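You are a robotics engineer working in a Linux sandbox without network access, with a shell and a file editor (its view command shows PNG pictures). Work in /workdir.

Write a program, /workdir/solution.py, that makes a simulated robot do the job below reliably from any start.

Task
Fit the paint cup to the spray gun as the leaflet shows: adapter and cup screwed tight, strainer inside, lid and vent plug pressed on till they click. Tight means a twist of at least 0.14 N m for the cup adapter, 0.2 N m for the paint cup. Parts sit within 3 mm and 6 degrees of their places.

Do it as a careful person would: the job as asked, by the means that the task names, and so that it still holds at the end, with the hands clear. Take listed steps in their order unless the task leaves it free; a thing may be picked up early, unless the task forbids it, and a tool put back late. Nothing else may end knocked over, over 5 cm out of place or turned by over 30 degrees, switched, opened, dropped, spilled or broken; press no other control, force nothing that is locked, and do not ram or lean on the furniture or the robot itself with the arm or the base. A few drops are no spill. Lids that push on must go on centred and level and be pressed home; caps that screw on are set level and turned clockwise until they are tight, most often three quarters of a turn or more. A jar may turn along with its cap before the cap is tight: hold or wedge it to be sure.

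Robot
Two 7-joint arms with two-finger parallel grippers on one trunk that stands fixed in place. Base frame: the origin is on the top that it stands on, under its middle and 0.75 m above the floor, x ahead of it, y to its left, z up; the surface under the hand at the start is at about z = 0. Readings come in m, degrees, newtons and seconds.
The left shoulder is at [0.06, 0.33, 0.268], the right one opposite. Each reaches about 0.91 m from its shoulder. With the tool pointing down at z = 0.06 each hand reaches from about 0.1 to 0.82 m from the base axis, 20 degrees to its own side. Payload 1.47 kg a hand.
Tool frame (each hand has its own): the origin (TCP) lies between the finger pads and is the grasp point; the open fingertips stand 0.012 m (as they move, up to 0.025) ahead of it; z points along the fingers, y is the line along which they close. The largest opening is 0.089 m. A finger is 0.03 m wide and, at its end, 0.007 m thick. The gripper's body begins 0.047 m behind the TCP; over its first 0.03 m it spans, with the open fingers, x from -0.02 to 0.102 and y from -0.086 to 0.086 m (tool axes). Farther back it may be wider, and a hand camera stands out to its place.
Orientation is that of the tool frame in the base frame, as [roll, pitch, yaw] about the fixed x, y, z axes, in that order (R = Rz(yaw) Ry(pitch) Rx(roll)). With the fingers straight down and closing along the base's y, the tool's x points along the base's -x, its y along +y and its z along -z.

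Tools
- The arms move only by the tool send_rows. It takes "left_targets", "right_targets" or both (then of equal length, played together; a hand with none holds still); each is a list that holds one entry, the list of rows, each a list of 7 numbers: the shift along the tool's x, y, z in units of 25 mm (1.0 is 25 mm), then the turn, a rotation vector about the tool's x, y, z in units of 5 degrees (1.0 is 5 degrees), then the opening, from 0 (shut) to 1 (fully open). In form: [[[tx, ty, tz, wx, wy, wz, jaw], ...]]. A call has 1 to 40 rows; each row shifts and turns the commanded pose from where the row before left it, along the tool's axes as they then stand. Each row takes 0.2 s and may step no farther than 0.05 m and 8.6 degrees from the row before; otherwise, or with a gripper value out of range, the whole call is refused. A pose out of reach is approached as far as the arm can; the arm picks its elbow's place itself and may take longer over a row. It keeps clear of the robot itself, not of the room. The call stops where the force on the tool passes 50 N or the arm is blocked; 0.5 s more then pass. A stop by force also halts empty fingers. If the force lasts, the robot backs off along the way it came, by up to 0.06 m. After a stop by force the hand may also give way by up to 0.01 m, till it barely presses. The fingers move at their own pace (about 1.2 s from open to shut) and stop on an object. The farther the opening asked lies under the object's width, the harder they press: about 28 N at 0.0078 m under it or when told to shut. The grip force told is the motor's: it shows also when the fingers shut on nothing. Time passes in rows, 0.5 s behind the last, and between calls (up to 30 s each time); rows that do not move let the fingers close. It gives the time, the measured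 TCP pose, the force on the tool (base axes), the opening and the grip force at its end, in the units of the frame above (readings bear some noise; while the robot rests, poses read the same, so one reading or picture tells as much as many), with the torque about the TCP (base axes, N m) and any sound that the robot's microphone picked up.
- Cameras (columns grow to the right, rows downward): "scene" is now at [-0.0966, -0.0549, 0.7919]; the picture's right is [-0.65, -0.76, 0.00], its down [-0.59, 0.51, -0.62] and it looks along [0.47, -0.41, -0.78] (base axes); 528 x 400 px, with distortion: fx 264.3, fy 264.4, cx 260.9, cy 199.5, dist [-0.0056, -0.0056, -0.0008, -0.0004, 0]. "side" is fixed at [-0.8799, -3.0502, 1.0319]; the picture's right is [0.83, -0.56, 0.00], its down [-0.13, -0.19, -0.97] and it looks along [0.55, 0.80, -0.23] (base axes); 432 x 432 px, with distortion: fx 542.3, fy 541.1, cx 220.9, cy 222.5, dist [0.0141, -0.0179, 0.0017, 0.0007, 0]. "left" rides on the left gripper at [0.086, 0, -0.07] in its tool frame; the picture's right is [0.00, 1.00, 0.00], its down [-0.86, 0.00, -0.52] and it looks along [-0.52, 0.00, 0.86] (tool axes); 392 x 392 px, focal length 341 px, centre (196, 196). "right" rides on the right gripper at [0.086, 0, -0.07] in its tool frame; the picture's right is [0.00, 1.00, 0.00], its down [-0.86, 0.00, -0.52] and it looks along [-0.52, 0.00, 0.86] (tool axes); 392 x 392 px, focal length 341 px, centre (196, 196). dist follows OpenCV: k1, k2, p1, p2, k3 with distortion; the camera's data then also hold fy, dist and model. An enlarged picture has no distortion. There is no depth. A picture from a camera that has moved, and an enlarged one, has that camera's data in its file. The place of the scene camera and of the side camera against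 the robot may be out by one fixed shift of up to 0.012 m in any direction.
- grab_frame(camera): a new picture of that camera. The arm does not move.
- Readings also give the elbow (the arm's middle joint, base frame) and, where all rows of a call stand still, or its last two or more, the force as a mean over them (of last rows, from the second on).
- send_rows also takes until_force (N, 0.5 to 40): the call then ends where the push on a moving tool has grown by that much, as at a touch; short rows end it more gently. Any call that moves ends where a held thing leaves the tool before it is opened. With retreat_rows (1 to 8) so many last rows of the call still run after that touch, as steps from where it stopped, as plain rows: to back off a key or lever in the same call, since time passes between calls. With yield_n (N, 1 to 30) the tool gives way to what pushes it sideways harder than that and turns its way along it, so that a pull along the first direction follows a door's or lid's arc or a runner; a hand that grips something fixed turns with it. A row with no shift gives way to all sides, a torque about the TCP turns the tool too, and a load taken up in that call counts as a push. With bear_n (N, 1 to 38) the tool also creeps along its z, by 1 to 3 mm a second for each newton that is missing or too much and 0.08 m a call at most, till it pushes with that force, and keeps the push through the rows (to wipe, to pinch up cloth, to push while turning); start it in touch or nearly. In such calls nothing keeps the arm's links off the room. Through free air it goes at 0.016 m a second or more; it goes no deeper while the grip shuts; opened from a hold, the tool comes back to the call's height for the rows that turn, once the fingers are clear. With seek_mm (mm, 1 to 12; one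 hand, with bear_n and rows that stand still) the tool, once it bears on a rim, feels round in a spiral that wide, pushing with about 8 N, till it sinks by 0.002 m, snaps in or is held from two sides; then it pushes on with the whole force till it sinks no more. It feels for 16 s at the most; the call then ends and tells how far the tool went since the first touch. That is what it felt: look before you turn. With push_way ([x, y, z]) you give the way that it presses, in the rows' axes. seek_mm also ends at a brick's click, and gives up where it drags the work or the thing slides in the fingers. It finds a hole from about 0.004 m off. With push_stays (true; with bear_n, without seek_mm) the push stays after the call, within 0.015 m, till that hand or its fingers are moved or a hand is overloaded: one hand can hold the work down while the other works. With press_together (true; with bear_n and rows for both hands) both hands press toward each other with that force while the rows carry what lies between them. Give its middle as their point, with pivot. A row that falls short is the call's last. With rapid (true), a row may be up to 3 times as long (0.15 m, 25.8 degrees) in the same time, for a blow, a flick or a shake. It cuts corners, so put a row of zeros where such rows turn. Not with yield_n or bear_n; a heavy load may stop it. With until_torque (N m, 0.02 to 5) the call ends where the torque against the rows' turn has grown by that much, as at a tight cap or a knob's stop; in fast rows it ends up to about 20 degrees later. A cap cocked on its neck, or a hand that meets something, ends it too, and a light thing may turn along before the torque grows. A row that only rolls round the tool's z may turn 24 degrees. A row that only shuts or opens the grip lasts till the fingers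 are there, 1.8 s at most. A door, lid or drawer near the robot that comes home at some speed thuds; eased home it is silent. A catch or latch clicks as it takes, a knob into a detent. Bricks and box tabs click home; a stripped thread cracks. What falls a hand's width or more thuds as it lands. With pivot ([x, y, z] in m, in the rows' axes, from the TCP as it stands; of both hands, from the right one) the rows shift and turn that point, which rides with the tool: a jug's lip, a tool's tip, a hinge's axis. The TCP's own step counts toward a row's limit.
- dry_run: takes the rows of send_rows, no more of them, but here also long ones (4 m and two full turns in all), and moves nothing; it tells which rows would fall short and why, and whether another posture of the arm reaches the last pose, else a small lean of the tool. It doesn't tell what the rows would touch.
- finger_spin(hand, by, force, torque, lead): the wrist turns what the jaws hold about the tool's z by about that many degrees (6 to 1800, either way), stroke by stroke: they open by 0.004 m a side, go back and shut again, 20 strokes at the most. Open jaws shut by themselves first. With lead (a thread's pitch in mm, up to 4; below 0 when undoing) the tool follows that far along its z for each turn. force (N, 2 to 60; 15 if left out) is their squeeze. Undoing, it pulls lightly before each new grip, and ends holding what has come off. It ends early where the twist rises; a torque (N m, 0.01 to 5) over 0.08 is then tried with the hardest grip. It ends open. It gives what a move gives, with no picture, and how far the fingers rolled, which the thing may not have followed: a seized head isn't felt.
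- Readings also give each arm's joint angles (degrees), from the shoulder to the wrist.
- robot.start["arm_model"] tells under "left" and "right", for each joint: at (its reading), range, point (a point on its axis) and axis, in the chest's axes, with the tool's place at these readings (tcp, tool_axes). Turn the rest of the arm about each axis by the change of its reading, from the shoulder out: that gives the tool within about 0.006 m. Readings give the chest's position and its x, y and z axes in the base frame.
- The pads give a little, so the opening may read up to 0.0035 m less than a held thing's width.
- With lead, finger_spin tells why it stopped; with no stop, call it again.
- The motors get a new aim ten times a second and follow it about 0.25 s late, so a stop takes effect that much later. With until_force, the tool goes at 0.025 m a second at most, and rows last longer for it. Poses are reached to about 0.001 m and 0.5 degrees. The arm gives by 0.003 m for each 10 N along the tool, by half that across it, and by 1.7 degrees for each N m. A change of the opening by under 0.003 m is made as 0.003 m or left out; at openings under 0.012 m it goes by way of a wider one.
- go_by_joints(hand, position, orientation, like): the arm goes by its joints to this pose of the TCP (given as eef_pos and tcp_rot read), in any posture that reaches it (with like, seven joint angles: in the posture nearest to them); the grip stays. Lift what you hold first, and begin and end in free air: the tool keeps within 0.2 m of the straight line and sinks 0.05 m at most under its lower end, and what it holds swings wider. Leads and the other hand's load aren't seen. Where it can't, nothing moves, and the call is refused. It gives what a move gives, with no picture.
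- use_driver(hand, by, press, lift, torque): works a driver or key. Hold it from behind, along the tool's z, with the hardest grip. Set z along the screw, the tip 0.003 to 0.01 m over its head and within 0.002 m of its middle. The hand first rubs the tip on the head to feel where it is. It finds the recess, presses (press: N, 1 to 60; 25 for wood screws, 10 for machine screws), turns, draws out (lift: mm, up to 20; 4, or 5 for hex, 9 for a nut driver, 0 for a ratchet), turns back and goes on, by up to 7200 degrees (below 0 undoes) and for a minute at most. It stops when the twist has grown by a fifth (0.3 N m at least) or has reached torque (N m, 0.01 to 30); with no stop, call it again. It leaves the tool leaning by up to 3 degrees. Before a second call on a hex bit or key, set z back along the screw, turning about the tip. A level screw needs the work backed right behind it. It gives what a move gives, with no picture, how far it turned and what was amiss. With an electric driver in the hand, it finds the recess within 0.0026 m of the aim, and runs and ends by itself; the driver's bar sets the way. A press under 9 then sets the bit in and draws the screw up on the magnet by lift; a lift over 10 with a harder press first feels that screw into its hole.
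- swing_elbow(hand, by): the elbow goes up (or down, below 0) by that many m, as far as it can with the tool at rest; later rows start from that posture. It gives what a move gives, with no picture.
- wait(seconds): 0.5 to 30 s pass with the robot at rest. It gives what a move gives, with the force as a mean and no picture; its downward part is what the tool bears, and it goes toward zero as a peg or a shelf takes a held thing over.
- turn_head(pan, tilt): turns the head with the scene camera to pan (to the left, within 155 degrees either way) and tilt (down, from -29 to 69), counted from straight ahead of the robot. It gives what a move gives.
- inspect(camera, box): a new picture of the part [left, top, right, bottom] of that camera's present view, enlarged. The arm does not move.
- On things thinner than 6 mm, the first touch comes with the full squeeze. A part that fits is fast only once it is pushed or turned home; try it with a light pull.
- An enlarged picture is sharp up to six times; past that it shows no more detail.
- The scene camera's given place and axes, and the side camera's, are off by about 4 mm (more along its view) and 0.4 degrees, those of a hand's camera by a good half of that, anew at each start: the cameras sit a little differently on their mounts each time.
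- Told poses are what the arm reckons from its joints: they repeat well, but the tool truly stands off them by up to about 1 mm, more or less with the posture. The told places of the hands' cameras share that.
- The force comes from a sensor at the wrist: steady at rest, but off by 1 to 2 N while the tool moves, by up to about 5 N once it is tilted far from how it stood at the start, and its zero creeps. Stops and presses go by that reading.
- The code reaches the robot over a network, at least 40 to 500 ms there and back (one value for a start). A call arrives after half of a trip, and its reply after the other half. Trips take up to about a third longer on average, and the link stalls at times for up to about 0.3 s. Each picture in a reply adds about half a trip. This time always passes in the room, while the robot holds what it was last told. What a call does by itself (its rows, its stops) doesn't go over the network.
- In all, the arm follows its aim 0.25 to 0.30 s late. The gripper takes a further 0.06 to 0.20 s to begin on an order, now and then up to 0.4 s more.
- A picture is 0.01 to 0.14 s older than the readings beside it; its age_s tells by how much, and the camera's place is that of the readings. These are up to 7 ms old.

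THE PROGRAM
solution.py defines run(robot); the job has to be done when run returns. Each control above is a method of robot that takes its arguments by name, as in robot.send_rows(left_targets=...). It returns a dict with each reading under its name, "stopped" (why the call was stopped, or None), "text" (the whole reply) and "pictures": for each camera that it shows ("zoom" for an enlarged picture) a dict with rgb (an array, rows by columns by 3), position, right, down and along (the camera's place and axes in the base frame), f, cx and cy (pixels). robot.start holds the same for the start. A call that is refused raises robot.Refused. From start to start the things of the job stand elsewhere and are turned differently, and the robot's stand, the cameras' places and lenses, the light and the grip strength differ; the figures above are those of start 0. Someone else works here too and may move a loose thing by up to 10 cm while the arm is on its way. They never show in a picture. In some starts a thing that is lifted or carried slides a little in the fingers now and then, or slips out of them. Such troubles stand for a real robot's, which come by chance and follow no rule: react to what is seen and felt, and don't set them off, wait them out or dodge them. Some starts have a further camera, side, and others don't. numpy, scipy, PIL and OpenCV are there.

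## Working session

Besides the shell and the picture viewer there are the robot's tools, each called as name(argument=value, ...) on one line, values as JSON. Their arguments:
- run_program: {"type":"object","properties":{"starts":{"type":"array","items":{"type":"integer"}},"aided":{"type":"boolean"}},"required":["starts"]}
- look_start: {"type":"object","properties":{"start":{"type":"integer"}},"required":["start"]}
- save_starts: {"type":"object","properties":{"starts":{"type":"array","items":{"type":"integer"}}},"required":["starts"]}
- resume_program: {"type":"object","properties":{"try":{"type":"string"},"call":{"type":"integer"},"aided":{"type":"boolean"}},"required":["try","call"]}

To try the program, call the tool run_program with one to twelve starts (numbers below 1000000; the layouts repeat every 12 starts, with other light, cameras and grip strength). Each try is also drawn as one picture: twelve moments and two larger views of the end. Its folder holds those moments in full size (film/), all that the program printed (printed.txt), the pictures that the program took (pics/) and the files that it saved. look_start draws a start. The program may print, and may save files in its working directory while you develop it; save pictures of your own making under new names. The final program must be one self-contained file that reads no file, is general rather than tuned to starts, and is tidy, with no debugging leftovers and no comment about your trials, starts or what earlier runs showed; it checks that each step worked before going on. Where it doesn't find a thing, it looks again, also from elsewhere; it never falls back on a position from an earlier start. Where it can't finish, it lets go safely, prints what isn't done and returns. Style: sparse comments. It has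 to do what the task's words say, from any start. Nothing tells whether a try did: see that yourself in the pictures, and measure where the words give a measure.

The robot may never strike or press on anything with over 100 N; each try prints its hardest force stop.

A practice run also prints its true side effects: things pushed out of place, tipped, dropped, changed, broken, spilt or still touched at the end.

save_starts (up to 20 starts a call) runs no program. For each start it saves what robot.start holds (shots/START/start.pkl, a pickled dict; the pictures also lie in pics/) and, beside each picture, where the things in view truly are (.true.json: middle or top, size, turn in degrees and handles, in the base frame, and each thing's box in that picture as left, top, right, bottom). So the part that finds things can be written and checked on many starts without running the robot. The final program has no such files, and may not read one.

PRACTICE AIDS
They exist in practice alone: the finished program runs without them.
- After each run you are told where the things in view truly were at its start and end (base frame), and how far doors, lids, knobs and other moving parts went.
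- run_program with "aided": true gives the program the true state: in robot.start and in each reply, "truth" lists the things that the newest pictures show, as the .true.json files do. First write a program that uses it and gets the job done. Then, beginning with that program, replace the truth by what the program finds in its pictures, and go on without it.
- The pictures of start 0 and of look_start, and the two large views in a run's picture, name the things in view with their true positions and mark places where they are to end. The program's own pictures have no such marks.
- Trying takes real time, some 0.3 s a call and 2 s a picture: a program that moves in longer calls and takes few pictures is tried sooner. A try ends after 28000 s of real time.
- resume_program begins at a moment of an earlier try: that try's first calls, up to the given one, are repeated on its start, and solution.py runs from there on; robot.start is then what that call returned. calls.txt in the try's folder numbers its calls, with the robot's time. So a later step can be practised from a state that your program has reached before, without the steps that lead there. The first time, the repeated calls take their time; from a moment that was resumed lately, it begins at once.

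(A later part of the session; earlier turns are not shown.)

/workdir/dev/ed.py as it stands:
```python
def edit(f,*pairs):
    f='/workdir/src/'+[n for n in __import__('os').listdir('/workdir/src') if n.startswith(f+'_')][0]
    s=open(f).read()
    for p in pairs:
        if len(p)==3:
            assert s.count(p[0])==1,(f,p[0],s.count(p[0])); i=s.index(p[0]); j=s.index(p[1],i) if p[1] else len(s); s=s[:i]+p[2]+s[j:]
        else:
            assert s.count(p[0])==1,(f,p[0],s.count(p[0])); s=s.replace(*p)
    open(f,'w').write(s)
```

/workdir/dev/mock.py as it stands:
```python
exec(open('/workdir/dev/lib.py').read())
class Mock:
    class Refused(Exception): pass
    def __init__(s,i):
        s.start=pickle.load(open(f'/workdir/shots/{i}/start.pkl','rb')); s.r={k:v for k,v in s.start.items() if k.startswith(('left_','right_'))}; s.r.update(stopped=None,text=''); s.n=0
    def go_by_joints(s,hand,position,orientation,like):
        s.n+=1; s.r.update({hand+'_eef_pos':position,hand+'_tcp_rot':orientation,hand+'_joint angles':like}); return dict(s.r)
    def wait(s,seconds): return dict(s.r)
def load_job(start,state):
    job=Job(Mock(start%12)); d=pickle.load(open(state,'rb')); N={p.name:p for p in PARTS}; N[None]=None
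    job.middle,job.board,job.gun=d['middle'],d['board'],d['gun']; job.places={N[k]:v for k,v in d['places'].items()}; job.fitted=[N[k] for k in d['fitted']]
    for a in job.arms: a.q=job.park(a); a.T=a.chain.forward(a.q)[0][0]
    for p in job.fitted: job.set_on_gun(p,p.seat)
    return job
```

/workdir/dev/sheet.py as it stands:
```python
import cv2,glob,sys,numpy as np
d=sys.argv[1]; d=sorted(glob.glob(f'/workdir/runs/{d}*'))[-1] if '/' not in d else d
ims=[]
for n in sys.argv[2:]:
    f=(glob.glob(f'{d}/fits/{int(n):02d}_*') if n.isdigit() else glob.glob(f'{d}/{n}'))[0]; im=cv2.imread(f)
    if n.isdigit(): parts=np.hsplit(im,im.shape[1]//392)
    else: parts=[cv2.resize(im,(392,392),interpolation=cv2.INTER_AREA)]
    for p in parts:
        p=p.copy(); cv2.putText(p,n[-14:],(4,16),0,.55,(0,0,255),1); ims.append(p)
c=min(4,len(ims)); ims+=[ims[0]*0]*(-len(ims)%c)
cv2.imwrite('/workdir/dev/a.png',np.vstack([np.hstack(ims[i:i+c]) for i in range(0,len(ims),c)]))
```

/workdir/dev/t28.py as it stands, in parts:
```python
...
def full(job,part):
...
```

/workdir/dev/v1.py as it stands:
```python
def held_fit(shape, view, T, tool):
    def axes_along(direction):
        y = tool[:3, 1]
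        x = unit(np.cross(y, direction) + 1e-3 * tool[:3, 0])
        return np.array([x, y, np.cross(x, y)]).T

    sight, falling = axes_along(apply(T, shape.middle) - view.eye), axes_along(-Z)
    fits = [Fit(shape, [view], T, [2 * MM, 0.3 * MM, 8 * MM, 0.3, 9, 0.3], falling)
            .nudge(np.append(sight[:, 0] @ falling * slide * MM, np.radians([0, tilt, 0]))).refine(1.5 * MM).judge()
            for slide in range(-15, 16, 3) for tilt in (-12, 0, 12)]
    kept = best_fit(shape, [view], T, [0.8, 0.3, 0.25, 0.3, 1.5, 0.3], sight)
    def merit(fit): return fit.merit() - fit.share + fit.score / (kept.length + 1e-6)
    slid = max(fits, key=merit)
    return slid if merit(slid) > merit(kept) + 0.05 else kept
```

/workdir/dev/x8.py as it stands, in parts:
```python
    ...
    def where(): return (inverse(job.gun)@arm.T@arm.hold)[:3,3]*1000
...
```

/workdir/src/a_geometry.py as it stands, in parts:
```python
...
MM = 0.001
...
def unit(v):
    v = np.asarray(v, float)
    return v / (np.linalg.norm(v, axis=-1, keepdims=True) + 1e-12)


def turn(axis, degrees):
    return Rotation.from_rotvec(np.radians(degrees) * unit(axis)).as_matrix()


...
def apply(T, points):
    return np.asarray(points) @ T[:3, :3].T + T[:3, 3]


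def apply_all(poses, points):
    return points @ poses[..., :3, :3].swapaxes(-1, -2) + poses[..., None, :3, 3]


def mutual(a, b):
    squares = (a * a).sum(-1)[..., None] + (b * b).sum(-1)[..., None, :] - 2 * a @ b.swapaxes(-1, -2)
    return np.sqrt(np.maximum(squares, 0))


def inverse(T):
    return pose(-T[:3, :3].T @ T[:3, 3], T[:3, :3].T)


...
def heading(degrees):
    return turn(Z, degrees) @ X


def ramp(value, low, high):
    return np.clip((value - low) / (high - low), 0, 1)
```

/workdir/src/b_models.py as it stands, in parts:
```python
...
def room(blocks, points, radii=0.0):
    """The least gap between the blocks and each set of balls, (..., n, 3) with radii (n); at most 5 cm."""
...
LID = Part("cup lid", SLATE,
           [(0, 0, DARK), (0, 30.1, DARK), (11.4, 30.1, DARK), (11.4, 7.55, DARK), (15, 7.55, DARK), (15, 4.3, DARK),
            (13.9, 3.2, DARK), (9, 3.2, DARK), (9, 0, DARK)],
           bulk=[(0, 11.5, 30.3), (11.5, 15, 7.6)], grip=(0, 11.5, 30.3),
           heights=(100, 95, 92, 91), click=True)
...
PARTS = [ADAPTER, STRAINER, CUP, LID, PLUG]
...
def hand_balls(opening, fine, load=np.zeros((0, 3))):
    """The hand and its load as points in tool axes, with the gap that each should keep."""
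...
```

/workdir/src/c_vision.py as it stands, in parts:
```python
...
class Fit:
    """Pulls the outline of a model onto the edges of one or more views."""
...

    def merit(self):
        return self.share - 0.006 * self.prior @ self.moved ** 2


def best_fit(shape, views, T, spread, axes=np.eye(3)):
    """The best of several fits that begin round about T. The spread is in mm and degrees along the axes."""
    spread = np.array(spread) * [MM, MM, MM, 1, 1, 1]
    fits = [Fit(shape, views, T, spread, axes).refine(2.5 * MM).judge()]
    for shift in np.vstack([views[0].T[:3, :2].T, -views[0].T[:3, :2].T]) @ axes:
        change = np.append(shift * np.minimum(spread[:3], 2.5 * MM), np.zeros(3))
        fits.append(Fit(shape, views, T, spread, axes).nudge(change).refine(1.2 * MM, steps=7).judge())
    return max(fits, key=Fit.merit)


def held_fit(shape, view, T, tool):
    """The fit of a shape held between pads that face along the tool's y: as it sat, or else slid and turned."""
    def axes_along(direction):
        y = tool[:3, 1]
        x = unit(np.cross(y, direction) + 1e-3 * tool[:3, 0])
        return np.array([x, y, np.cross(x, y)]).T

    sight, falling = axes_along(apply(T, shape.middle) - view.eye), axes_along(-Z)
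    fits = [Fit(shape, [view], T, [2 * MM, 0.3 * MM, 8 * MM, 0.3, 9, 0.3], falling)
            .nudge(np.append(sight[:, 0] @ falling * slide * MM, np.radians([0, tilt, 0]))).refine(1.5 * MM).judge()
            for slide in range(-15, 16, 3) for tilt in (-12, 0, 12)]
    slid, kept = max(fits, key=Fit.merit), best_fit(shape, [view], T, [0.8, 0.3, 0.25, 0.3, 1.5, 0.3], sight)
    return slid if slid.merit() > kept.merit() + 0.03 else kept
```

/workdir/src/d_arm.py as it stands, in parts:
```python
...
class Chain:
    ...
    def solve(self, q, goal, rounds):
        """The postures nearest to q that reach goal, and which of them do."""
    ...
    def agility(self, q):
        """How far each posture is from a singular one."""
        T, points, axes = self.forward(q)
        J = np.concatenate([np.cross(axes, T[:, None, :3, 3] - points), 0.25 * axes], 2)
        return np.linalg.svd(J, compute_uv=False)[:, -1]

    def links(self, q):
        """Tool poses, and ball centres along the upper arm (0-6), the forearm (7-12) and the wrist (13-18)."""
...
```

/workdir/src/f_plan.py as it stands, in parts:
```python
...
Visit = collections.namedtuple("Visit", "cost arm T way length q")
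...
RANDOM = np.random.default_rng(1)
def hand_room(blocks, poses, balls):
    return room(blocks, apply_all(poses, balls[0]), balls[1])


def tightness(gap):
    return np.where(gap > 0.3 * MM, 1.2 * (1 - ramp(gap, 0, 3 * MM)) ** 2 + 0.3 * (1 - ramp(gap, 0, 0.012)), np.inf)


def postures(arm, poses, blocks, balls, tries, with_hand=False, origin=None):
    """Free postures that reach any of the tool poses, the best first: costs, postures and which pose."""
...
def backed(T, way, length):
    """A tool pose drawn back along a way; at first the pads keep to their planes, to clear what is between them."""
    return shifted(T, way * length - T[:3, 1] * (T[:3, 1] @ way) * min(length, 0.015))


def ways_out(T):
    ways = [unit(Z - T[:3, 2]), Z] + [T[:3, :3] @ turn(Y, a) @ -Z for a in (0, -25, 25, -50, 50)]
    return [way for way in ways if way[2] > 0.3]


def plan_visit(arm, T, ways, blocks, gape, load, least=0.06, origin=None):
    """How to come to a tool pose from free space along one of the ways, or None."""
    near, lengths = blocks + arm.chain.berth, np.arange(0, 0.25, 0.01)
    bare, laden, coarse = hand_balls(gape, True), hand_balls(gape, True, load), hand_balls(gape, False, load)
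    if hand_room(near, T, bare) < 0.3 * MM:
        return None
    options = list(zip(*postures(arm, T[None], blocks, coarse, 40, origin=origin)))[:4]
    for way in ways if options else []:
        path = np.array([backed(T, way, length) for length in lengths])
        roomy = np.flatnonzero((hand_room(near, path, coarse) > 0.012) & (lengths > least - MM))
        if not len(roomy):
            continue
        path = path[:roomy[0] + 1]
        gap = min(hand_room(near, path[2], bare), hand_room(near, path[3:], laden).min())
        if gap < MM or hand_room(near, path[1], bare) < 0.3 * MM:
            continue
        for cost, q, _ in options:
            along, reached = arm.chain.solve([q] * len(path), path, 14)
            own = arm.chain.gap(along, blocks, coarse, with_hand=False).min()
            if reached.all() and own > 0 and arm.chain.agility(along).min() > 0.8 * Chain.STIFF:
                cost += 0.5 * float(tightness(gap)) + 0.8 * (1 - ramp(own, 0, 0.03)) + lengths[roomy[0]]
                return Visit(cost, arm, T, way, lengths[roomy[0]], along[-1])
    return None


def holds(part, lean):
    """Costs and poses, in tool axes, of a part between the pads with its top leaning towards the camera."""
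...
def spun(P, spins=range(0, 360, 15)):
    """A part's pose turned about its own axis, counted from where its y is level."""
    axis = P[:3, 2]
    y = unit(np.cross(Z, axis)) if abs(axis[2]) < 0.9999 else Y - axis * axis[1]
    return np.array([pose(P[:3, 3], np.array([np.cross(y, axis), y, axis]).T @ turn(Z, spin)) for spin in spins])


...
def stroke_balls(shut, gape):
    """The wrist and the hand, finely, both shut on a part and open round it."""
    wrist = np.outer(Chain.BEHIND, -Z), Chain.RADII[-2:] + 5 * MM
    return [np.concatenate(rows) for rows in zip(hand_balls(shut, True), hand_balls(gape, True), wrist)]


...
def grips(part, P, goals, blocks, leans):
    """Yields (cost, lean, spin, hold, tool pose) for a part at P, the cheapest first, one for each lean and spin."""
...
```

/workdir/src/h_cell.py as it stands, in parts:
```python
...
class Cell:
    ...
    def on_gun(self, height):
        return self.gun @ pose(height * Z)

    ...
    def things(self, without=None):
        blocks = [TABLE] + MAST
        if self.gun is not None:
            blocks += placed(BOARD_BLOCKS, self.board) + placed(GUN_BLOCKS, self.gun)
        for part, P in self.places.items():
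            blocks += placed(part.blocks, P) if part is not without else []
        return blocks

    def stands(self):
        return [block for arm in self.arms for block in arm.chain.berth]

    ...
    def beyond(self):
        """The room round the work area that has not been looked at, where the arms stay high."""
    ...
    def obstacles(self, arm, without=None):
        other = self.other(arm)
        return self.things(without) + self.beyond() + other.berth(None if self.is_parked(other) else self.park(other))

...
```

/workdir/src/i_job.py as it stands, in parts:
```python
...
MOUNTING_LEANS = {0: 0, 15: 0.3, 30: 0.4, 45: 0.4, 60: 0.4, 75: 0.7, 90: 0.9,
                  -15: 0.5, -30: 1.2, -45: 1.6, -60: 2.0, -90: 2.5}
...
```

View /workdir/runs/022_start22/film.png

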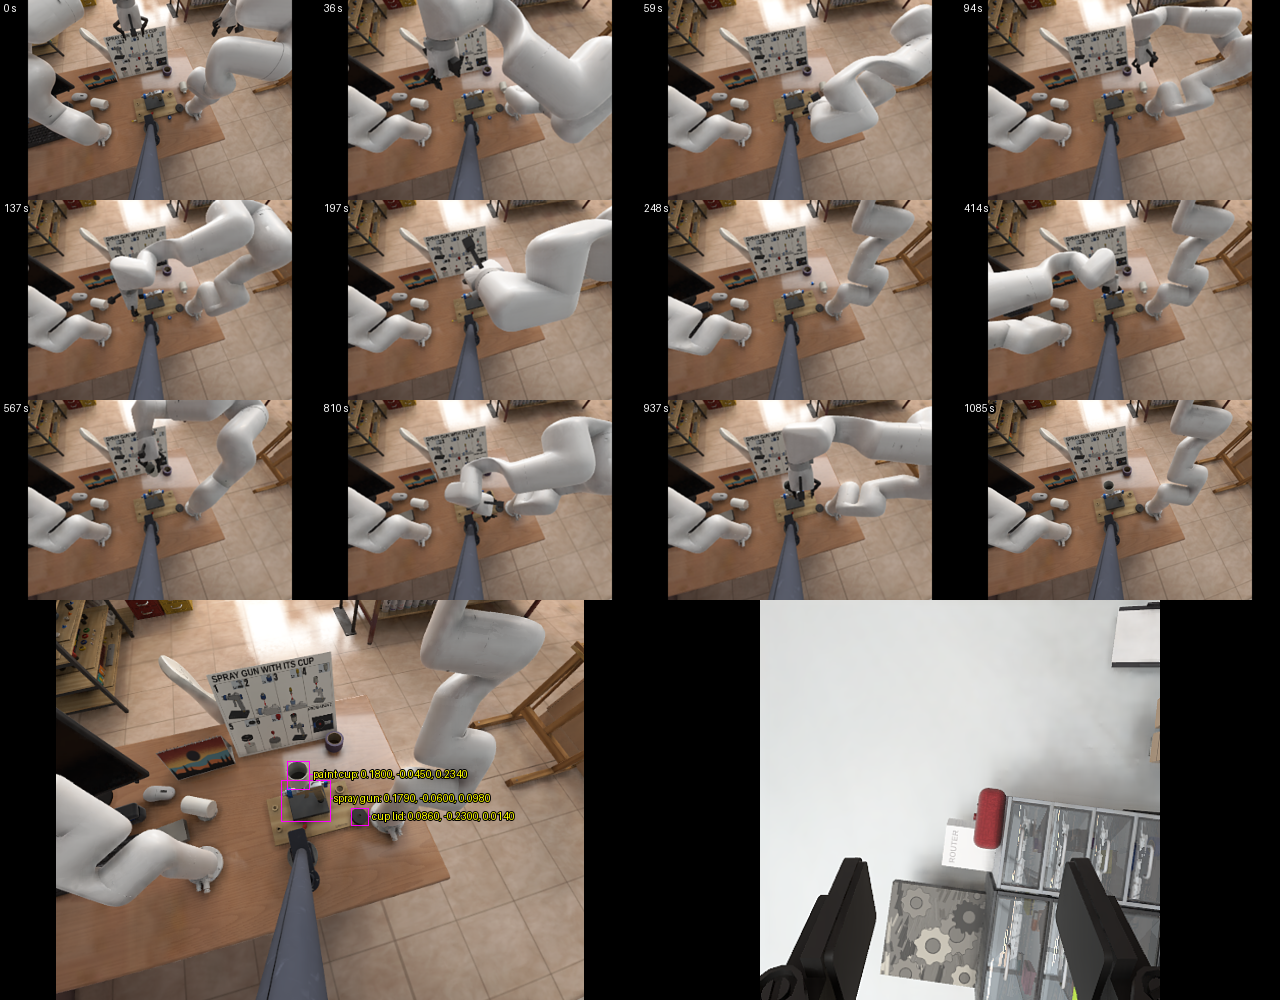

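```bash
cd /workdir && export OMP_NUM_THREADS=1 && python - <<'E'
exec(open('dev/ed.py').read())
edit('c',('''    slid, kept = max(fits, key=Fit.merit), best_fit''',None,'''    kept = best_fit(shape, [view], T, [0.8, 0.3, 0.25, 0.3, 1.5, 0.3], sight)
    return max(fits + [kept], key=lambda fit: fit.score / (kept.length + 1e-6) - fit.strain() + 0.05 * (fit is kept))


'''),
('''    def merit(self):
        return self.share - 0.006 * self.prior @ self.moved ** 2
''','''    def strain(self):
        return 0.006 * self.prior @ self.moved ** 2
'''),("return max(fits, key=Fit.merit)","return max(fits, key=lambda fit: fit.share - fit.strain())"))
E
cat > dev/t41.py <<'E'
__name__='x'; exec(open('/workdir/dev/t13.py').read())
job=load_job(22,'runs/022_start22/s367.pkl'); part=LID; P=job.places[LID]
print('lid in board',(inverse(job.board)@P)[:3,3]*1000,'board',job.board[:3,3],job.board[:3,0],'gun',job.gun[:3,3],job.gun[:3,0])
blocks=job.things(part)+job.beyond()+job.stands()
balls=stroke_balls(part.width,part.width+.007); res=[]
for lean in range(-90,91,15):
    c,H=holds(part,lean)
    if not len(H): continue
    T=spun(P,range(0,360,10))[:,None]@np.linalg.inv(H)
    g=np.array([hand_room([b],T,(balls[0][::3],balls[1][::3])) for b in blocks])
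    m=g.min(0); s,h=np.unravel_index(m.argmax(),m.shape); o=np.argsort(g[:,s,h])[:3]
    print(lean,len(H),'spin',s*10,'gap',round(m.max()*1000,1),'cost',c[h].round(2),[(k,(blocks[k].T[:3,3]*1000).round().tolist(),round(g[k,s,h]*1000,1)) for k in o],T[s,h][:3,2])
E
python dev/t41.py; grep -E 'grasp|rescue' runs/020_start10/log.txt | cut -c1-250; grep 'id_lid' runs/020_start10/log.txt | cut -c1-200
```

```text
lid in board [159.27 -63.32  -1.34] board [ 0.15 -0.07  0.01] [-0. -1. -0.] gun [ 0.18 -0.04  0.18] [-0. -1. -0.]
-90 86 spin 0 gap -70.4 cost 1.18 [(np.int64(0), [0.0, 0.0, -250.0], np.float64(-70.4)), (np.int64(6), [150.0, -69.0, -7.0], np.float64(-17.5)), (np.int64(3), [-19.0, 0.0, 96.0], np.float64(-11.3))] [-0.08 -0.97 -0.22]
-75 83 spin 0 gap -42.3 cost 1.14 [(np.int64(0), [0.0, 0.0, -250.0], np.float64(-42.3)), (np.int64(6), [150.0, -69.0, -7.0], np.float64(-17.4)), (np.int64(3), [-19.0, 0.0, 96.0], np.float64(5.0))] [-0.08 -0.88 -0.47]
-60 85 spin 20 gap -14.3 cost 0.62 [(np.int64(0), [0.0, 0.0, -250.0], np.float64(-14.3)), (np.int64(6), [150.0, -69.0, -7.0], np.float64(-7.7)), (np.int64(37), [60.0, -330.0, 48.0], np.float64(-5.0))] [ 0.24 -0.71 -0.67]
-45 108 spin 0 gap 2.6 cost 0.49 [(np.int64(6), [150.0, -69.0, -7.0], np.float64(2.6)), (np.int64(37), [60.0, -330.0, 48.0], np.float64(3.3)), (np.int64(0), [0.0, 0.0, -250.0], np.float64(3.7))] [-0.05 -0.53 -0.85]
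-30 116 spin 340 gap 0.3 cost 1.04 [(np.int64(6), [150.0, -69.0, -7.0], np.float64(0.3)), (np.int64(36), [60.0, -330.0, 100.0], np.float64(0.7)), (np.int64(12), [180.0, -104.0, 78.0], np.float64(2.7))] [-0.19 -0.25 -0.95]
-15 116 spin 350 gap -10.5 cost 1.1 [(np.int64(36), [60.0, -330.0, 100.0], np.float64(-10.5)), (np.int64(6), [150.0, -69.0, -7.0], np.float64(-3.5)), (np.int64(0), [0.0, 0.0, -250.0], np.float64(4.5))] [-0.05 -0.03 -1.  ]
0 13 spin 120 gap -39.2 cost 0.03 [(np.int64(36), [60.0, -330.0, 100.0], np.float64(-39.2)), (np.int64(37), [60.0, -330.0, 48.0], np.float64(-33.4)), (np.int64(0), [0.0, 0.0, -250.0], np.float64(-17.3))] [ 0.02  0.22 -0.98]
15 116 spin 110 gap -20.5 cost 0.45 [(np.int64(37), [60.0, -330.0, 48.0], np.float64(-20.5)), (np.int64(36), [60.0, -330.0, 100.0], np.float64(-20.3)), (np.int64(0), [0.0, 0.0, -250.0], np.float64(-20.1))] [-0.23  0.15 -0.96]
30 116 spin 240 gap -19.6 cost 1.22 [(np.int64(37), [60.0, -330.0, 48.0], np.float64(-19.6)), (np.int64(36), [60.0, -330.0, 100.0], np.float64(-17.9)), (np.int64(0), [0.0, 0.0, -250.0], np.float64(-6.1))] [ 0.43 -0.09 -0.9 ]
45 108 spin 210 gap -11.9 cost 0.88 [(np.int64(36), [60.0, -330.0, 100.0], np.float64(-11.9)), (np.int64(6), [150.0, -69.0, -7.0], np.float64(-7.6)), (np.int64(0), [0.0, 0.0, -250.0], np.float64(-7.1))] [ 0.31 -0.47 -0.83]
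60 85 spin 180 gap 1.3 cost 0.5 [(np.int64(37), [60.0, -330.0, 48.0], np.float64(1.3)), (np.int64(6), [150.0, -69.0, -7.0], np.float64(1.6)), (np.int64(30), [180.0, -45.0, 244.0], np.float64(3.9))] [-0.06 -0.73 -0.68]
75 83 spin 180 gap 2.1 cost 0.79 [(np.int64(6), [150.0, -69.0, -7.0], np.float64(2.1)), (np.int64(3), [-19.0, 0.0, 96.0], np.float64(4.0)), (np.int64(37), [60.0, -330.0, 48.0], np.float64(4.5))] [-0.08 -0.88 -0.47]
90 86 spin 180 gap -17.4 cost 1.12 [(np.int64(6), [150.0, -69.0, -7.0], np.float64(-17.4)), (np.int64(0), [0.0, 0.0, -250.0], np.float64(-16.2)), (np.int64(3), [-19.0, 0.0, 96.0], np.float64(-12.0))] [-0.08 -0.97 -0.22]
[140 210s] grasp None 0.1s
[140 212s] grasp 3.57 right (np.int64(150), np.int64(20)) hold [-13.6    0.     8.54] gape 39 pick 0.36 [  21.34 -133.97   33.19] z[ 0.47 -0.17 -0.87] [110. -19.  14. 161. -16.  63. -28.] 1.8s
[177 276s] grasp 3.83 left (np.int64(75), np.int64(190)) hold [-9.85  0.   26.54] gape 39 pick 0.37 [  81.23 -154.18   42.83] z[-0.26  0.17 -0.95] [106.  22. -29. 105.  24.  71.  67.] 1.5s
[277 484s] grasp 4.12 right (np.int64(90), np.int64(180)) hold [-38.2    0.    20.39] gape 18 pick 0.43 [ 81.87 125.39  29.1 ] z[ 0.    0.11 -0.99] [ 11.  25.  76. 135. -40.  38.  27.] 0.8s
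[354 577s] grasp 1.43 right (np.int64(60), np.int64(180)) hold [-32.56   0.    31.61] gape 70 pick 0.43 [ 225.79 -307.45   39.15] z[-0.5   0.05 -0.87] [ -5. -23.   5. 149.   5.  83.   4.] 0.2s
[411 746s] grasp 5.29 right (np.int64(-45), np.int64(30)) hold [15.27  0.   22.27] gape 75 pick 0.86 [  83.68 -230.21   33.42] z[ 0.3  -0.48 -0.82] [105. -30.  -1. 170. -11.  74.  -1.] 2.7s
[457 789s] grasp 4.98 right (np.int64(-45), np.int64(10)) hold [15.27  0.   18.27] gape 68 pick 0.74 [  85.65 -231.93   30.14] z[ 0.06 -0.54 -0.84] [ 94. -29.  -7. 169.  -8.  73.   1.] 1.8s
[556 901s] grasp None 0.1s
[556 901s] grasp None 0.2s
[556 915s] rescue (np.float64(4.22), 'left', (np.float64(-1.3370962546166392), np.float64(115.49908291754929)), np.float64(0.023), '[102.29 -40.95  37.44] z[ 0.08  0.06 -0.99]') 14.0s
[609 1000s] grasp 4.57 left (np.int64(90), np.int64(180)) hold [-24.2    0.    20.48] gape 29 pick 1.17 [  70.75 -133.83   35.71] z[-0.  0. -1.] [  84.   10.    5.  128.   -1.   42. -120.] 0.7s
[662 1052s] grasp 5.32 left (np.int64(90), np.int64(180)) hold [-24.2    0.    20.48] gape 29 pick 1.12 [  71.12 -133.84   35.69] z[-0.  0. -1.] [  81.   10.    8.  128.   -2.   42. -119.] 1.0s
[721 1140s] grasp 6.05 left (np.int64(-90), np.int64(0)) hold [24.2   0.   20.48] gape 29 pick 1.09 [  71.4  -134.07   35.7 ] z[-0.  0. -1.] [ 81.  10.   8. 128.  -2.  42.  61.] 1.3s
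[780 1200s] grasp 5.45 right (np.int64(90), np.int64(190)) hold [-24.2    0.    22.48] gape 22 pick 1.25 [  73.75 -130.83   37.38] z[-0.09 -0.15 -0.98] [134. -59. -59. 167. -44.  71. -32.] 1.3s
[127 193s] fit 3 id_lid share 0.82 [0.82 0.82] [  86.32 -228.86    6.44] z[-0.02 -0.22  0.98] moved [-0.19  1.86 -1.69] [12.56 -1.39 -0.  ]
[457 786s] fit 34 id_lid share 0.83 [0.83 0.82] [  86.39 -228.89    6.27] z[-0.03 -0.22  0.98] moved [-0.12  1.52 -1.82] [12.45 -1.54 -0.01]
```

```bash
cd /workdir && export OMP_NUM_THREADS=1 && cat > dev/t42.py <<'E'
__name__='x'; exec(open('/workdir/dev/t13.py').read())
def why(arm,T,ways,blocks,gape,load):
    near, lengths = blocks + arm.chain.berth, np.arange(0, 0.25, 0.01)
    bare, laden, coarse = hand_balls(gape, True), hand_balls(gape, True, load), hand_balls(gape, False, load)
    if hand_room(near, T, bare) < 0.3 * MM: return 'tight'
    options = list(zip(*postures(arm, T[None], blocks, coarse, 40)))[:4]
    if not options:
        ch=arm.chain; q,ok=ch.solve(RANDOM.uniform([-2.6, -1.2, -2, 0.5, -2, -0.5, -3], [2.6, 1.2, 2, 3, 2, 2.5, 3], (300, 7)),T,40); q=q[ok]
        if not len(q): return 'unreachable'
        g=ch.gap(q,blocks,coarse,False); q=q[g.argmax()][None]; Tt,links=ch.links(q); hand,radii=apply_all(Tt,coarse[0]),coarse[1]
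        gs=[room(blocks, links[:, 1:], ch.RADII[1:] + 4 * MM), room(ch.berth, links[:, 8:], ch.RADII[8:]),(mutual(hand, links[:, :13]) - radii[:, None] - ch.RADII[:13]).min((1, 2)) - ch.BERTH / 2,(mutual(links[:, 12:], links[:, :5]) - ch.RADII[12:, None] - ch.RADII[:5]).min((1, 2)) - ch.BERTH]
        k=np.argmin([room([b], links[:, 1:], ch.RADII[1:] + 4 * MM) for b in blocks])
        return f'no posture {np.ravel(gs)*1000} {(blocks[k].T[:3,3]*1000).round()} agil {ch.agility(q)} {np.degrees(q[0]).round()}'
    out=[]
    for way in ways:
        path = np.array([backed(T, way, length) for length in lengths])
        roomy = np.flatnonzero((hand_room(near, path, coarse) > 0.012) & (lengths > .06 - MM))
        if not len(roomy): out.append(f'noroom{hand_room(near, path, coarse)[5:].max()*1000:.0f}'); continue
        path = path[:roomy[0] + 1]
        gap = min(hand_room(near, path[2], bare), hand_room(near, path[3:], laden).min())
        if gap < MM or hand_room(near, path[1], bare) < 0.3 * MM: out.append(f'gap{gap*1000:.0f}'); continue
        o=[]
        for cost, q, _ in options:
            along, reached = arm.chain.solve([q] * len(path), path, 14)
            o.append((int(reached.all()),round(arm.chain.gap(along, blocks, coarse, with_hand=False).min()*1000),round(arm.chain.agility(along).min(),3)))
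        out.append(f'{len(path)}cm'+str(max(o)).replace('np.float64',''))
    return ' '.join(out)
if sys.argv[0].endswith('t42.py'):
  run,st,k=sys.argv[1:4]; job=load_job(int(run.split('start')[1]),f'runs/{run}/{st}.pkl'); part=PARTS[int(k)]; P=job.places[part]
  blocks=job.things(part)+job.beyond()+job.stands()
  for n,(floor,lean,spin,hold,T) in enumerate(grips(part,P,spun(job.on_gun(part.rest)),blocks,MOUNTING_LEANS)):
    print(round(floor,2),lean,spin,T[:3,3]*1000,T[:3,2])
    for arm in job.arms: print('    ',arm.side,why(arm,T,ways_out(T),job.obstacles(arm,part),part.width+.007,apply(hold,part.skin)))
    if n>10: break
E
python dev/t42.py 022_start22 s367 3
```

```text
1.98 60 180 [  87.22 -222.81   29.45] [-0.06 -0.73 -0.68]
     right noroom8 noroom11 noroom0 noroom6 noroom-6 noroom1
     left no posture [  4.86  50.   149.82 170.71] [180. -45. 244.] agil [0.06] [  90.   27.   -3.  123.  159.   17. -164.]
2.9 -45 350 [  87.22 -229.92   31.95] [-0.17 -0.51 -0.84]
     right noroom6 noroom10 noroom0 noroom-10 noroom9 noroom-27
     left noroom6 noroom-1 noroom0 noroom-10 noroom9 noroom-27
3.57 75 180 [  87.2  -222.96   31.28] [-0.08 -0.88 -0.47]
     right no posture [-13.87  50.    42.54  69.68] [180. -45. 244.] agil [0.09] [-31. -39. 121. 148.  24.  81. 150.]
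     left no posture [-20.6   50.   147.46 150.98] [-80.   0. 415.] agil [0.1] [ 109.   29.  -23.  133.  165.   45. -162.]
```

```bash
cd /workdir && export OMP_NUM_THREADS=1 && python - <<'E'
exec(open('dev/ed.py').read())
edit('f',('''        roomy = np.flatnonzero(''','''        gap = min(hand_room(near, path[2], bare)''','''        spare = np.where(lengths > least - MM, np.minimum(hand_room(near, path, coarse), 0.012), 0)
        end = (spare - 0.02 * lengths).argmax()
        if spare[end] < 3 * MM:
            continue
        path = path[:end + 1]
'''),
('''                cost += 0.5 * float(tightness(gap)) + 0.8 * (1 - ramp(own, 0, 0.03)) + lengths[roomy[0]]
                return Visit(cost, arm, T, way, lengths[roomy[0]], along[-1])''','''                cost += 0.5 * float(tightness(gap)) + 0.8 * (2 - ramp(own, 0, 0.03) - ramp(spare[end], 0, 0.012))
                return Visit(cost + lengths[end], arm, T, way, lengths[end], along[-1])'''))
E
cat > dev/t43.py <<'E'
import sys; A=sys.argv[1:]; sys.argv=['x','']
exec(open('/workdir/dev/t28.py').read())
for a in A:
    run,st,k=a.split(':'); job=load_job(int(run.split('start')[1]),f'runs/{run}/{st}.pkl'); print('==',a); full(job,PARTS[int(k)])
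E
ls runs/022_start23/*.pkl; python dev/t43.py 022_start22:s367:3 022_start22:s445:3 022_start22:s475:3;  grep -E 'grasp|rescue|id_plug|TROUBLE|saved' runs/022_start23/log.txt | tail -22 | cut -c1-230
```

```text
runs/022_start23/s201.pkl
runs/022_start23/s252.pkl
runs/022_start23/s318.pkl
runs/022_start23/s395.pkl
runs/022_start23/s433.pkl
runs/022_start23/s460.pkl
runs/022_start23/s487.pkl
runs/022_start23/s513.pkl
runs/022_start23/s545.pkl
runs/022_start23/s74.pkl
== 022_start22:s367:3
cup lid NONE 38s
== 022_start22:s445:3
cup lid NONE 35s
== 022_start22:s475:3
cup lid NONE 37s
[460 877s] grasp None 0.2s
[460 913s] rescue None 31.8s
[460 913s] fetch TROUBLE the vent plug cannot be taken where it lies
[487 957s] fit 45 id_plug share 0.84 [0.85 0.83] [ 224.03 -262.69   16.68] z[-0.06 -1.   -0.01] moved [-0.67  1.31 -3.25] [30.64 -1.84 -3.04]
[487 957s] saved s487.pkl
[487 957s] grasp None 0.1s
[487 957s] grasp None 0.2s
[487 991s] rescue None 32.3s
[487 991s] fetch TROUBLE the vent plug cannot be taken where it lies
[513 1034s] fit 46 id_plug share 0.84 [0.85 0.83] [ 223.93 -262.67   16.36] z[-0.06 -1.   -0.01] moved [-0.53  0.9  -3.88] [ 0.55 -0.   -3.5 ]
[513 1034s] saved s513.pkl
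[513 1034s] grasp None 0.1s
[513 1035s] grasp None 0.2s
[513 1067s] rescue None 32.4s
[513 1067s] fetch TROUBLE the vent plug cannot be taken where it lies
[545 1119s] fit 47 id_plug share 0.85 [0.86 0.83] [ 223.57 -262.72   16.82] z[-0.06 -1.   -0.02] moved [ 1.47 -1.64 -3.73] [ 0.89 -0.   -3.34]
[545 1119s] saved s545.pkl
[545 1119s] grasp None 0.1s
[545 1119s] grasp None 0.2s
[545 1151s] rescue None 31.7s
[545 1151s] fetch TROUBLE the vent plug cannot be taken where it lies
[545 1151s] mount TROUBLE the vent plug cannot be taken where it lies
```

```bash
cd /workdir && export OMP_NUM_THREADS=1 && python - <<'E'
s=open('dev/t42.py').read()
s=s.replace("""        roomy = np.flatnonzero((hand_room(near, path, coarse) > 0.012) & (lengths > .06 - MM))
        if not len(roomy): out.append(f'noroom{hand_room(near, path, coarse)[5:].max()*1000:.0f}'); continue
        path = path[:roomy[0] + 1]
""","""        spare = np.where(lengths > .06 - MM, np.minimum(hand_room(near, path, coarse), 0.012), 0)
        end = (spare - 0.02 * lengths).argmax()
        if spare[end]<3*MM: out.append(f'noroom{hand_room(near, path, coarse)[5:].max()*1000:.0f}'); continue
        path = path[:end + 1]
""").replace("out.append(f'gap{gap*1000:.0f}')","out.append(f'gap{gap*1000:.0f}@{len(path)}:{(blocks[np.argmin([min(hand_room([b],path[1:3],bare).min(),hand_room([b],path[3:],laden).min()) for b in blocks])].T[:3,3]*1000).round()}')")
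open('dev/t42.py','w').write(s)
E
python dev/t42.py 022_start22 s367 3; python dev/sheet.py 022_start23 45
```

```text
1.98 60 180 [  87.22 -222.81   29.45] [-0.06 -0.73 -0.68]
     right 7cm(1, -11, (0.052)) gap-10@25:[150. -69.  -7.] noroom0 7cm(1, -12, (0.052)) noroom-6 noroom1
     left no posture [  4.86  50.   149.82 170.71] [180. -45. 244.] agil [0.06] [  90.   27.   -3.  123.  159.   17. -164.]
2.9 -45 350 [  87.22 -229.92   31.95] [-0.17 -0.51 -0.84]
     right gap-2@9:[180. -99. 154.] gap-10@25:[150. -69.  -7.] noroom0 noroom-10 gap-6@14:[150. -69.  -7.] noroom-27
     left gap-2@9:[  60. -330.   48.] noroom-1 noroom0 noroom-10 gap-6@14:[  60. -330.   48.] noroom-27
3.57 75 180 [  87.2  -222.96   31.28] [-0.08 -0.88 -0.47]
     right no posture [-13.87  50.    42.54  69.68] [180. -45. 244.] agil [0.09] [-31. -39. 121. 148.  24.  81. 150.]
     left no posture [-20.6   50.   147.46 150.98] [-80.   0. 415.] agil [0.1] [ 109.   29.  -23.  133.  165.   45. -162.]
```

View /workdir/runs/022_start23/film.png

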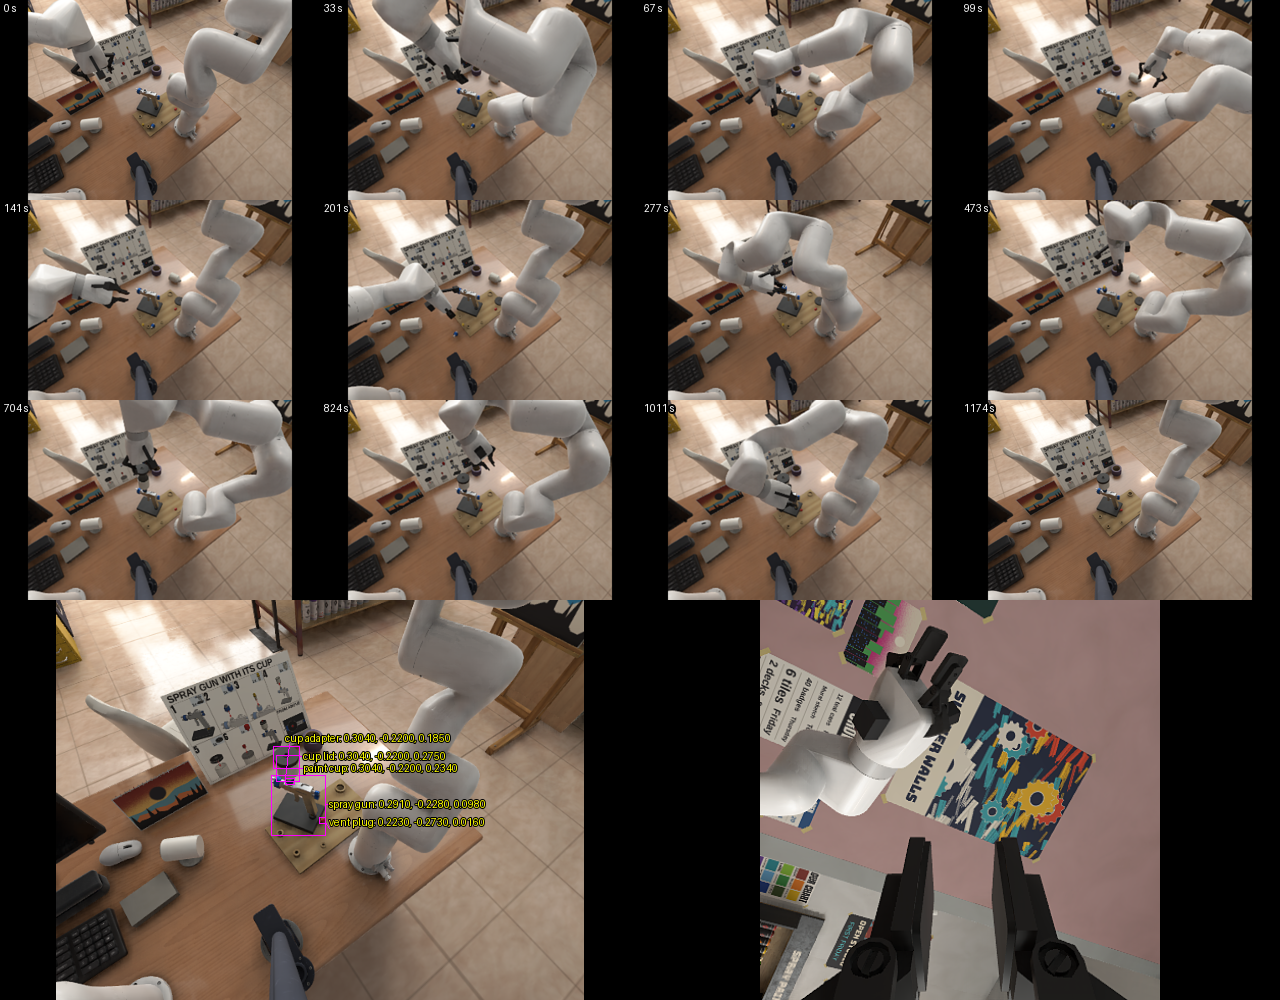

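```bash
cd /workdir && export OMP_NUM_THREADS=1 && python - <<'E'
exec(open('dev/ed.py').read())
edit('f',('''        spare = np.where(lengths > least''','''        for cost, q, _ in options:''','''        spare = np.where(lengths > least - MM, np.minimum(hand_room(near, path, coarse), 0.012), 0)
        if spare.max() < 3 * MM or hand_room(near, path[1], bare) < 0.3 * MM:
            continue
        path = path[:spare.argmax() + 1]
        gaps = np.minimum.accumulate(np.append([hand_room(near, path[2], bare)] * 3, hand_room(near, path[3:], laden)))
        end = (spare[:len(path)] * (gaps > MM)).argmax()
        if spare[end] < 3 * MM:
            continue
        path, gap = path[:end + 1], gaps[end]
'''),
('''    ways = [unit(Z - T[:3, 2]), Z] + [T[:3, :3] @ turn(Y, a) @ -Z for a in (0, -25, 25, -50, 50)]
''','''    ways = [unit(Z - T[:3, 2]), Z] + [T[:3, :3] @ turn(Y, a) @ -Z for a in (0, -25, 25, -50, 50)]
    ways += [turn(heading(a), 20) @ ways[0] for a in range(0, 360, 60)]
'''))
s=open('dev/t42.py').read()
i=s.index("        spare = np.where"); j=s.index("        o=[]")
s=s[:i]+"""        spare = np.where(lengths > .06 - MM, np.minimum(hand_room(near, path, coarse), 0.012), 0)
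        if spare.max() < 3 * MM or hand_room(near, path[1], bare) < 0.3 * MM: out.append('noroom'); continue
        path = path[:spare.argmax() + 1]
        gaps = np.minimum.accumulate(np.append([hand_room(near, path[2], bare)] * 3, hand_room(near, path[3:], laden)))
        end = (spare[:len(path)] * (gaps > MM)).argmax()
        if spare[end]<3*MM: out.append(f'gap{gaps[min(6,len(gaps)-1)]*1000:.0f}'); continue
        path = path[:end + 1]
"""+s[j:]
open('dev/t42.py','w').write(s)
E
python dev/t42.py 022_start22 s367 3;  python dev/t43.py 022_start22:s367:3 022_start22:s445:3 022_start22:s475:3 020_start10:$(ls runs/020_start10 | grep -E '^s[0-9]+.pkl' | sort -V | sed -n 4p | sed 's/.pkl//'):3
for r in 020_start0:lid 020_start4:cup 020_start5:plug 022_start14:pter 022_start16:cup 022_start20:plug 022_start23:plug; do echo $r; grep -A1 "id_${r#*:} " runs/${r%:*}/log.txt | grep -E 'share 0.[6-9]' | sed 's/.*\] \(\[.*\] z\[.*\]\) moved.*/\1/' | head -3 | tr '\n' ';'; echo; done
```

```text
1.98 60 180 [  87.22 -222.81   29.45] [-0.06 -0.73 -0.68]
     right 7cm(1, -11, (0.052)) gap-10 noroom 7cm(1, -12, (0.052)) noroom noroom gap-8 noroom noroom noroom 7cm(1, -4, (0.053)) gap-4
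     left no posture [  4.86  50.   149.82 170.71] [180. -45. 244.] agil [0.06] [  90.   27.   -3.  123.  159.   17. -164.]
2.9 -45 350 [  87.22 -229.92   31.95] [-0.17 -0.51 -0.84]
     right gap-2 gap-10 noroom noroom gap-6 noroom noroom noroom noroom noroom gap1 gap-9
     left gap-2 noroom noroom noroom gap-6 noroom noroom noroom noroom noroom gap1 gap-9
3.57 75 180 [  87.2  -222.96   31.28] [-0.08 -0.88 -0.47]
     right no posture [-13.87  50.    42.54  69.68] [180. -45. 244.] agil [0.09] [-31. -39. 121. 148.  24.  81. 150.]
     left no posture [-20.6   50.   147.46 150.98] [-80.   0. 415.] agil [0.1] [ 109.   29.  -23.  133.  165.   45. -162.]
== 022_start22:s367:3
cup lid NONE 36s
== 022_start22:s445:3
cup lid NONE 35s
== 022_start22:s475:3
cup lid NONE 36s
== 020_start10:s354:3
cup lid  6.0 l 60 1s way 7 3s carry 7 1.92 top 0.43 2s 
020_start0:lid
[ 210.73 -429.16    8.36] z[-0.  0.  1.];[ 227.89 -404.      8.02] z[-0.  0.  1.];
020_start4:cup
[ 278.23 -392.     36.85] z[ 0.14 -0.99  0.  ];[ 270.86 -393.88   37.53] z[ 0.14 -0.99 -0.03];
020_start5:plug
[ 239.57 -154.25   14.3 ] z[ 0.78  0.62 -0.02];[ 245.85 -221.46   15.79] z[ 0.62  0.79 -0.01];[ 219.91 -250.6    13.37] z[ 0.87 -0.5   0.03];
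022_start14:pter
[ 268.99 -199.87   20.63] z[ 0.97  0.23 -0.04];[ 213.43 -228.52   20.12] z[ 0.87  0.49 -0.01];
022_start16:cup
[ 277.59 -391.87   37.48] z[ 0.14 -0.99 -0.  ];[ 271.06 -392.21   38.86] z[ 0.14 -0.99 -0.04];
022_start20:plug
[114.69 -28.33  14.08] z[ 0.9  -0.43  0.03];[215.64 169.79   8.29] z[ 0.46  0.89 -0.01];[240.15 282.69   6.86] z[-0.94  0.33  0.02];
022_start23:plug
[ 173.01 -341.47   15.24] z[ 0.47 -0.88 -0.01];[ 223.71 -263.04   16.86] z[-0.06 -1.   -0.01];[ 224.03 -262.54   16.21] z[-0.06 -1.   -0.01];
```

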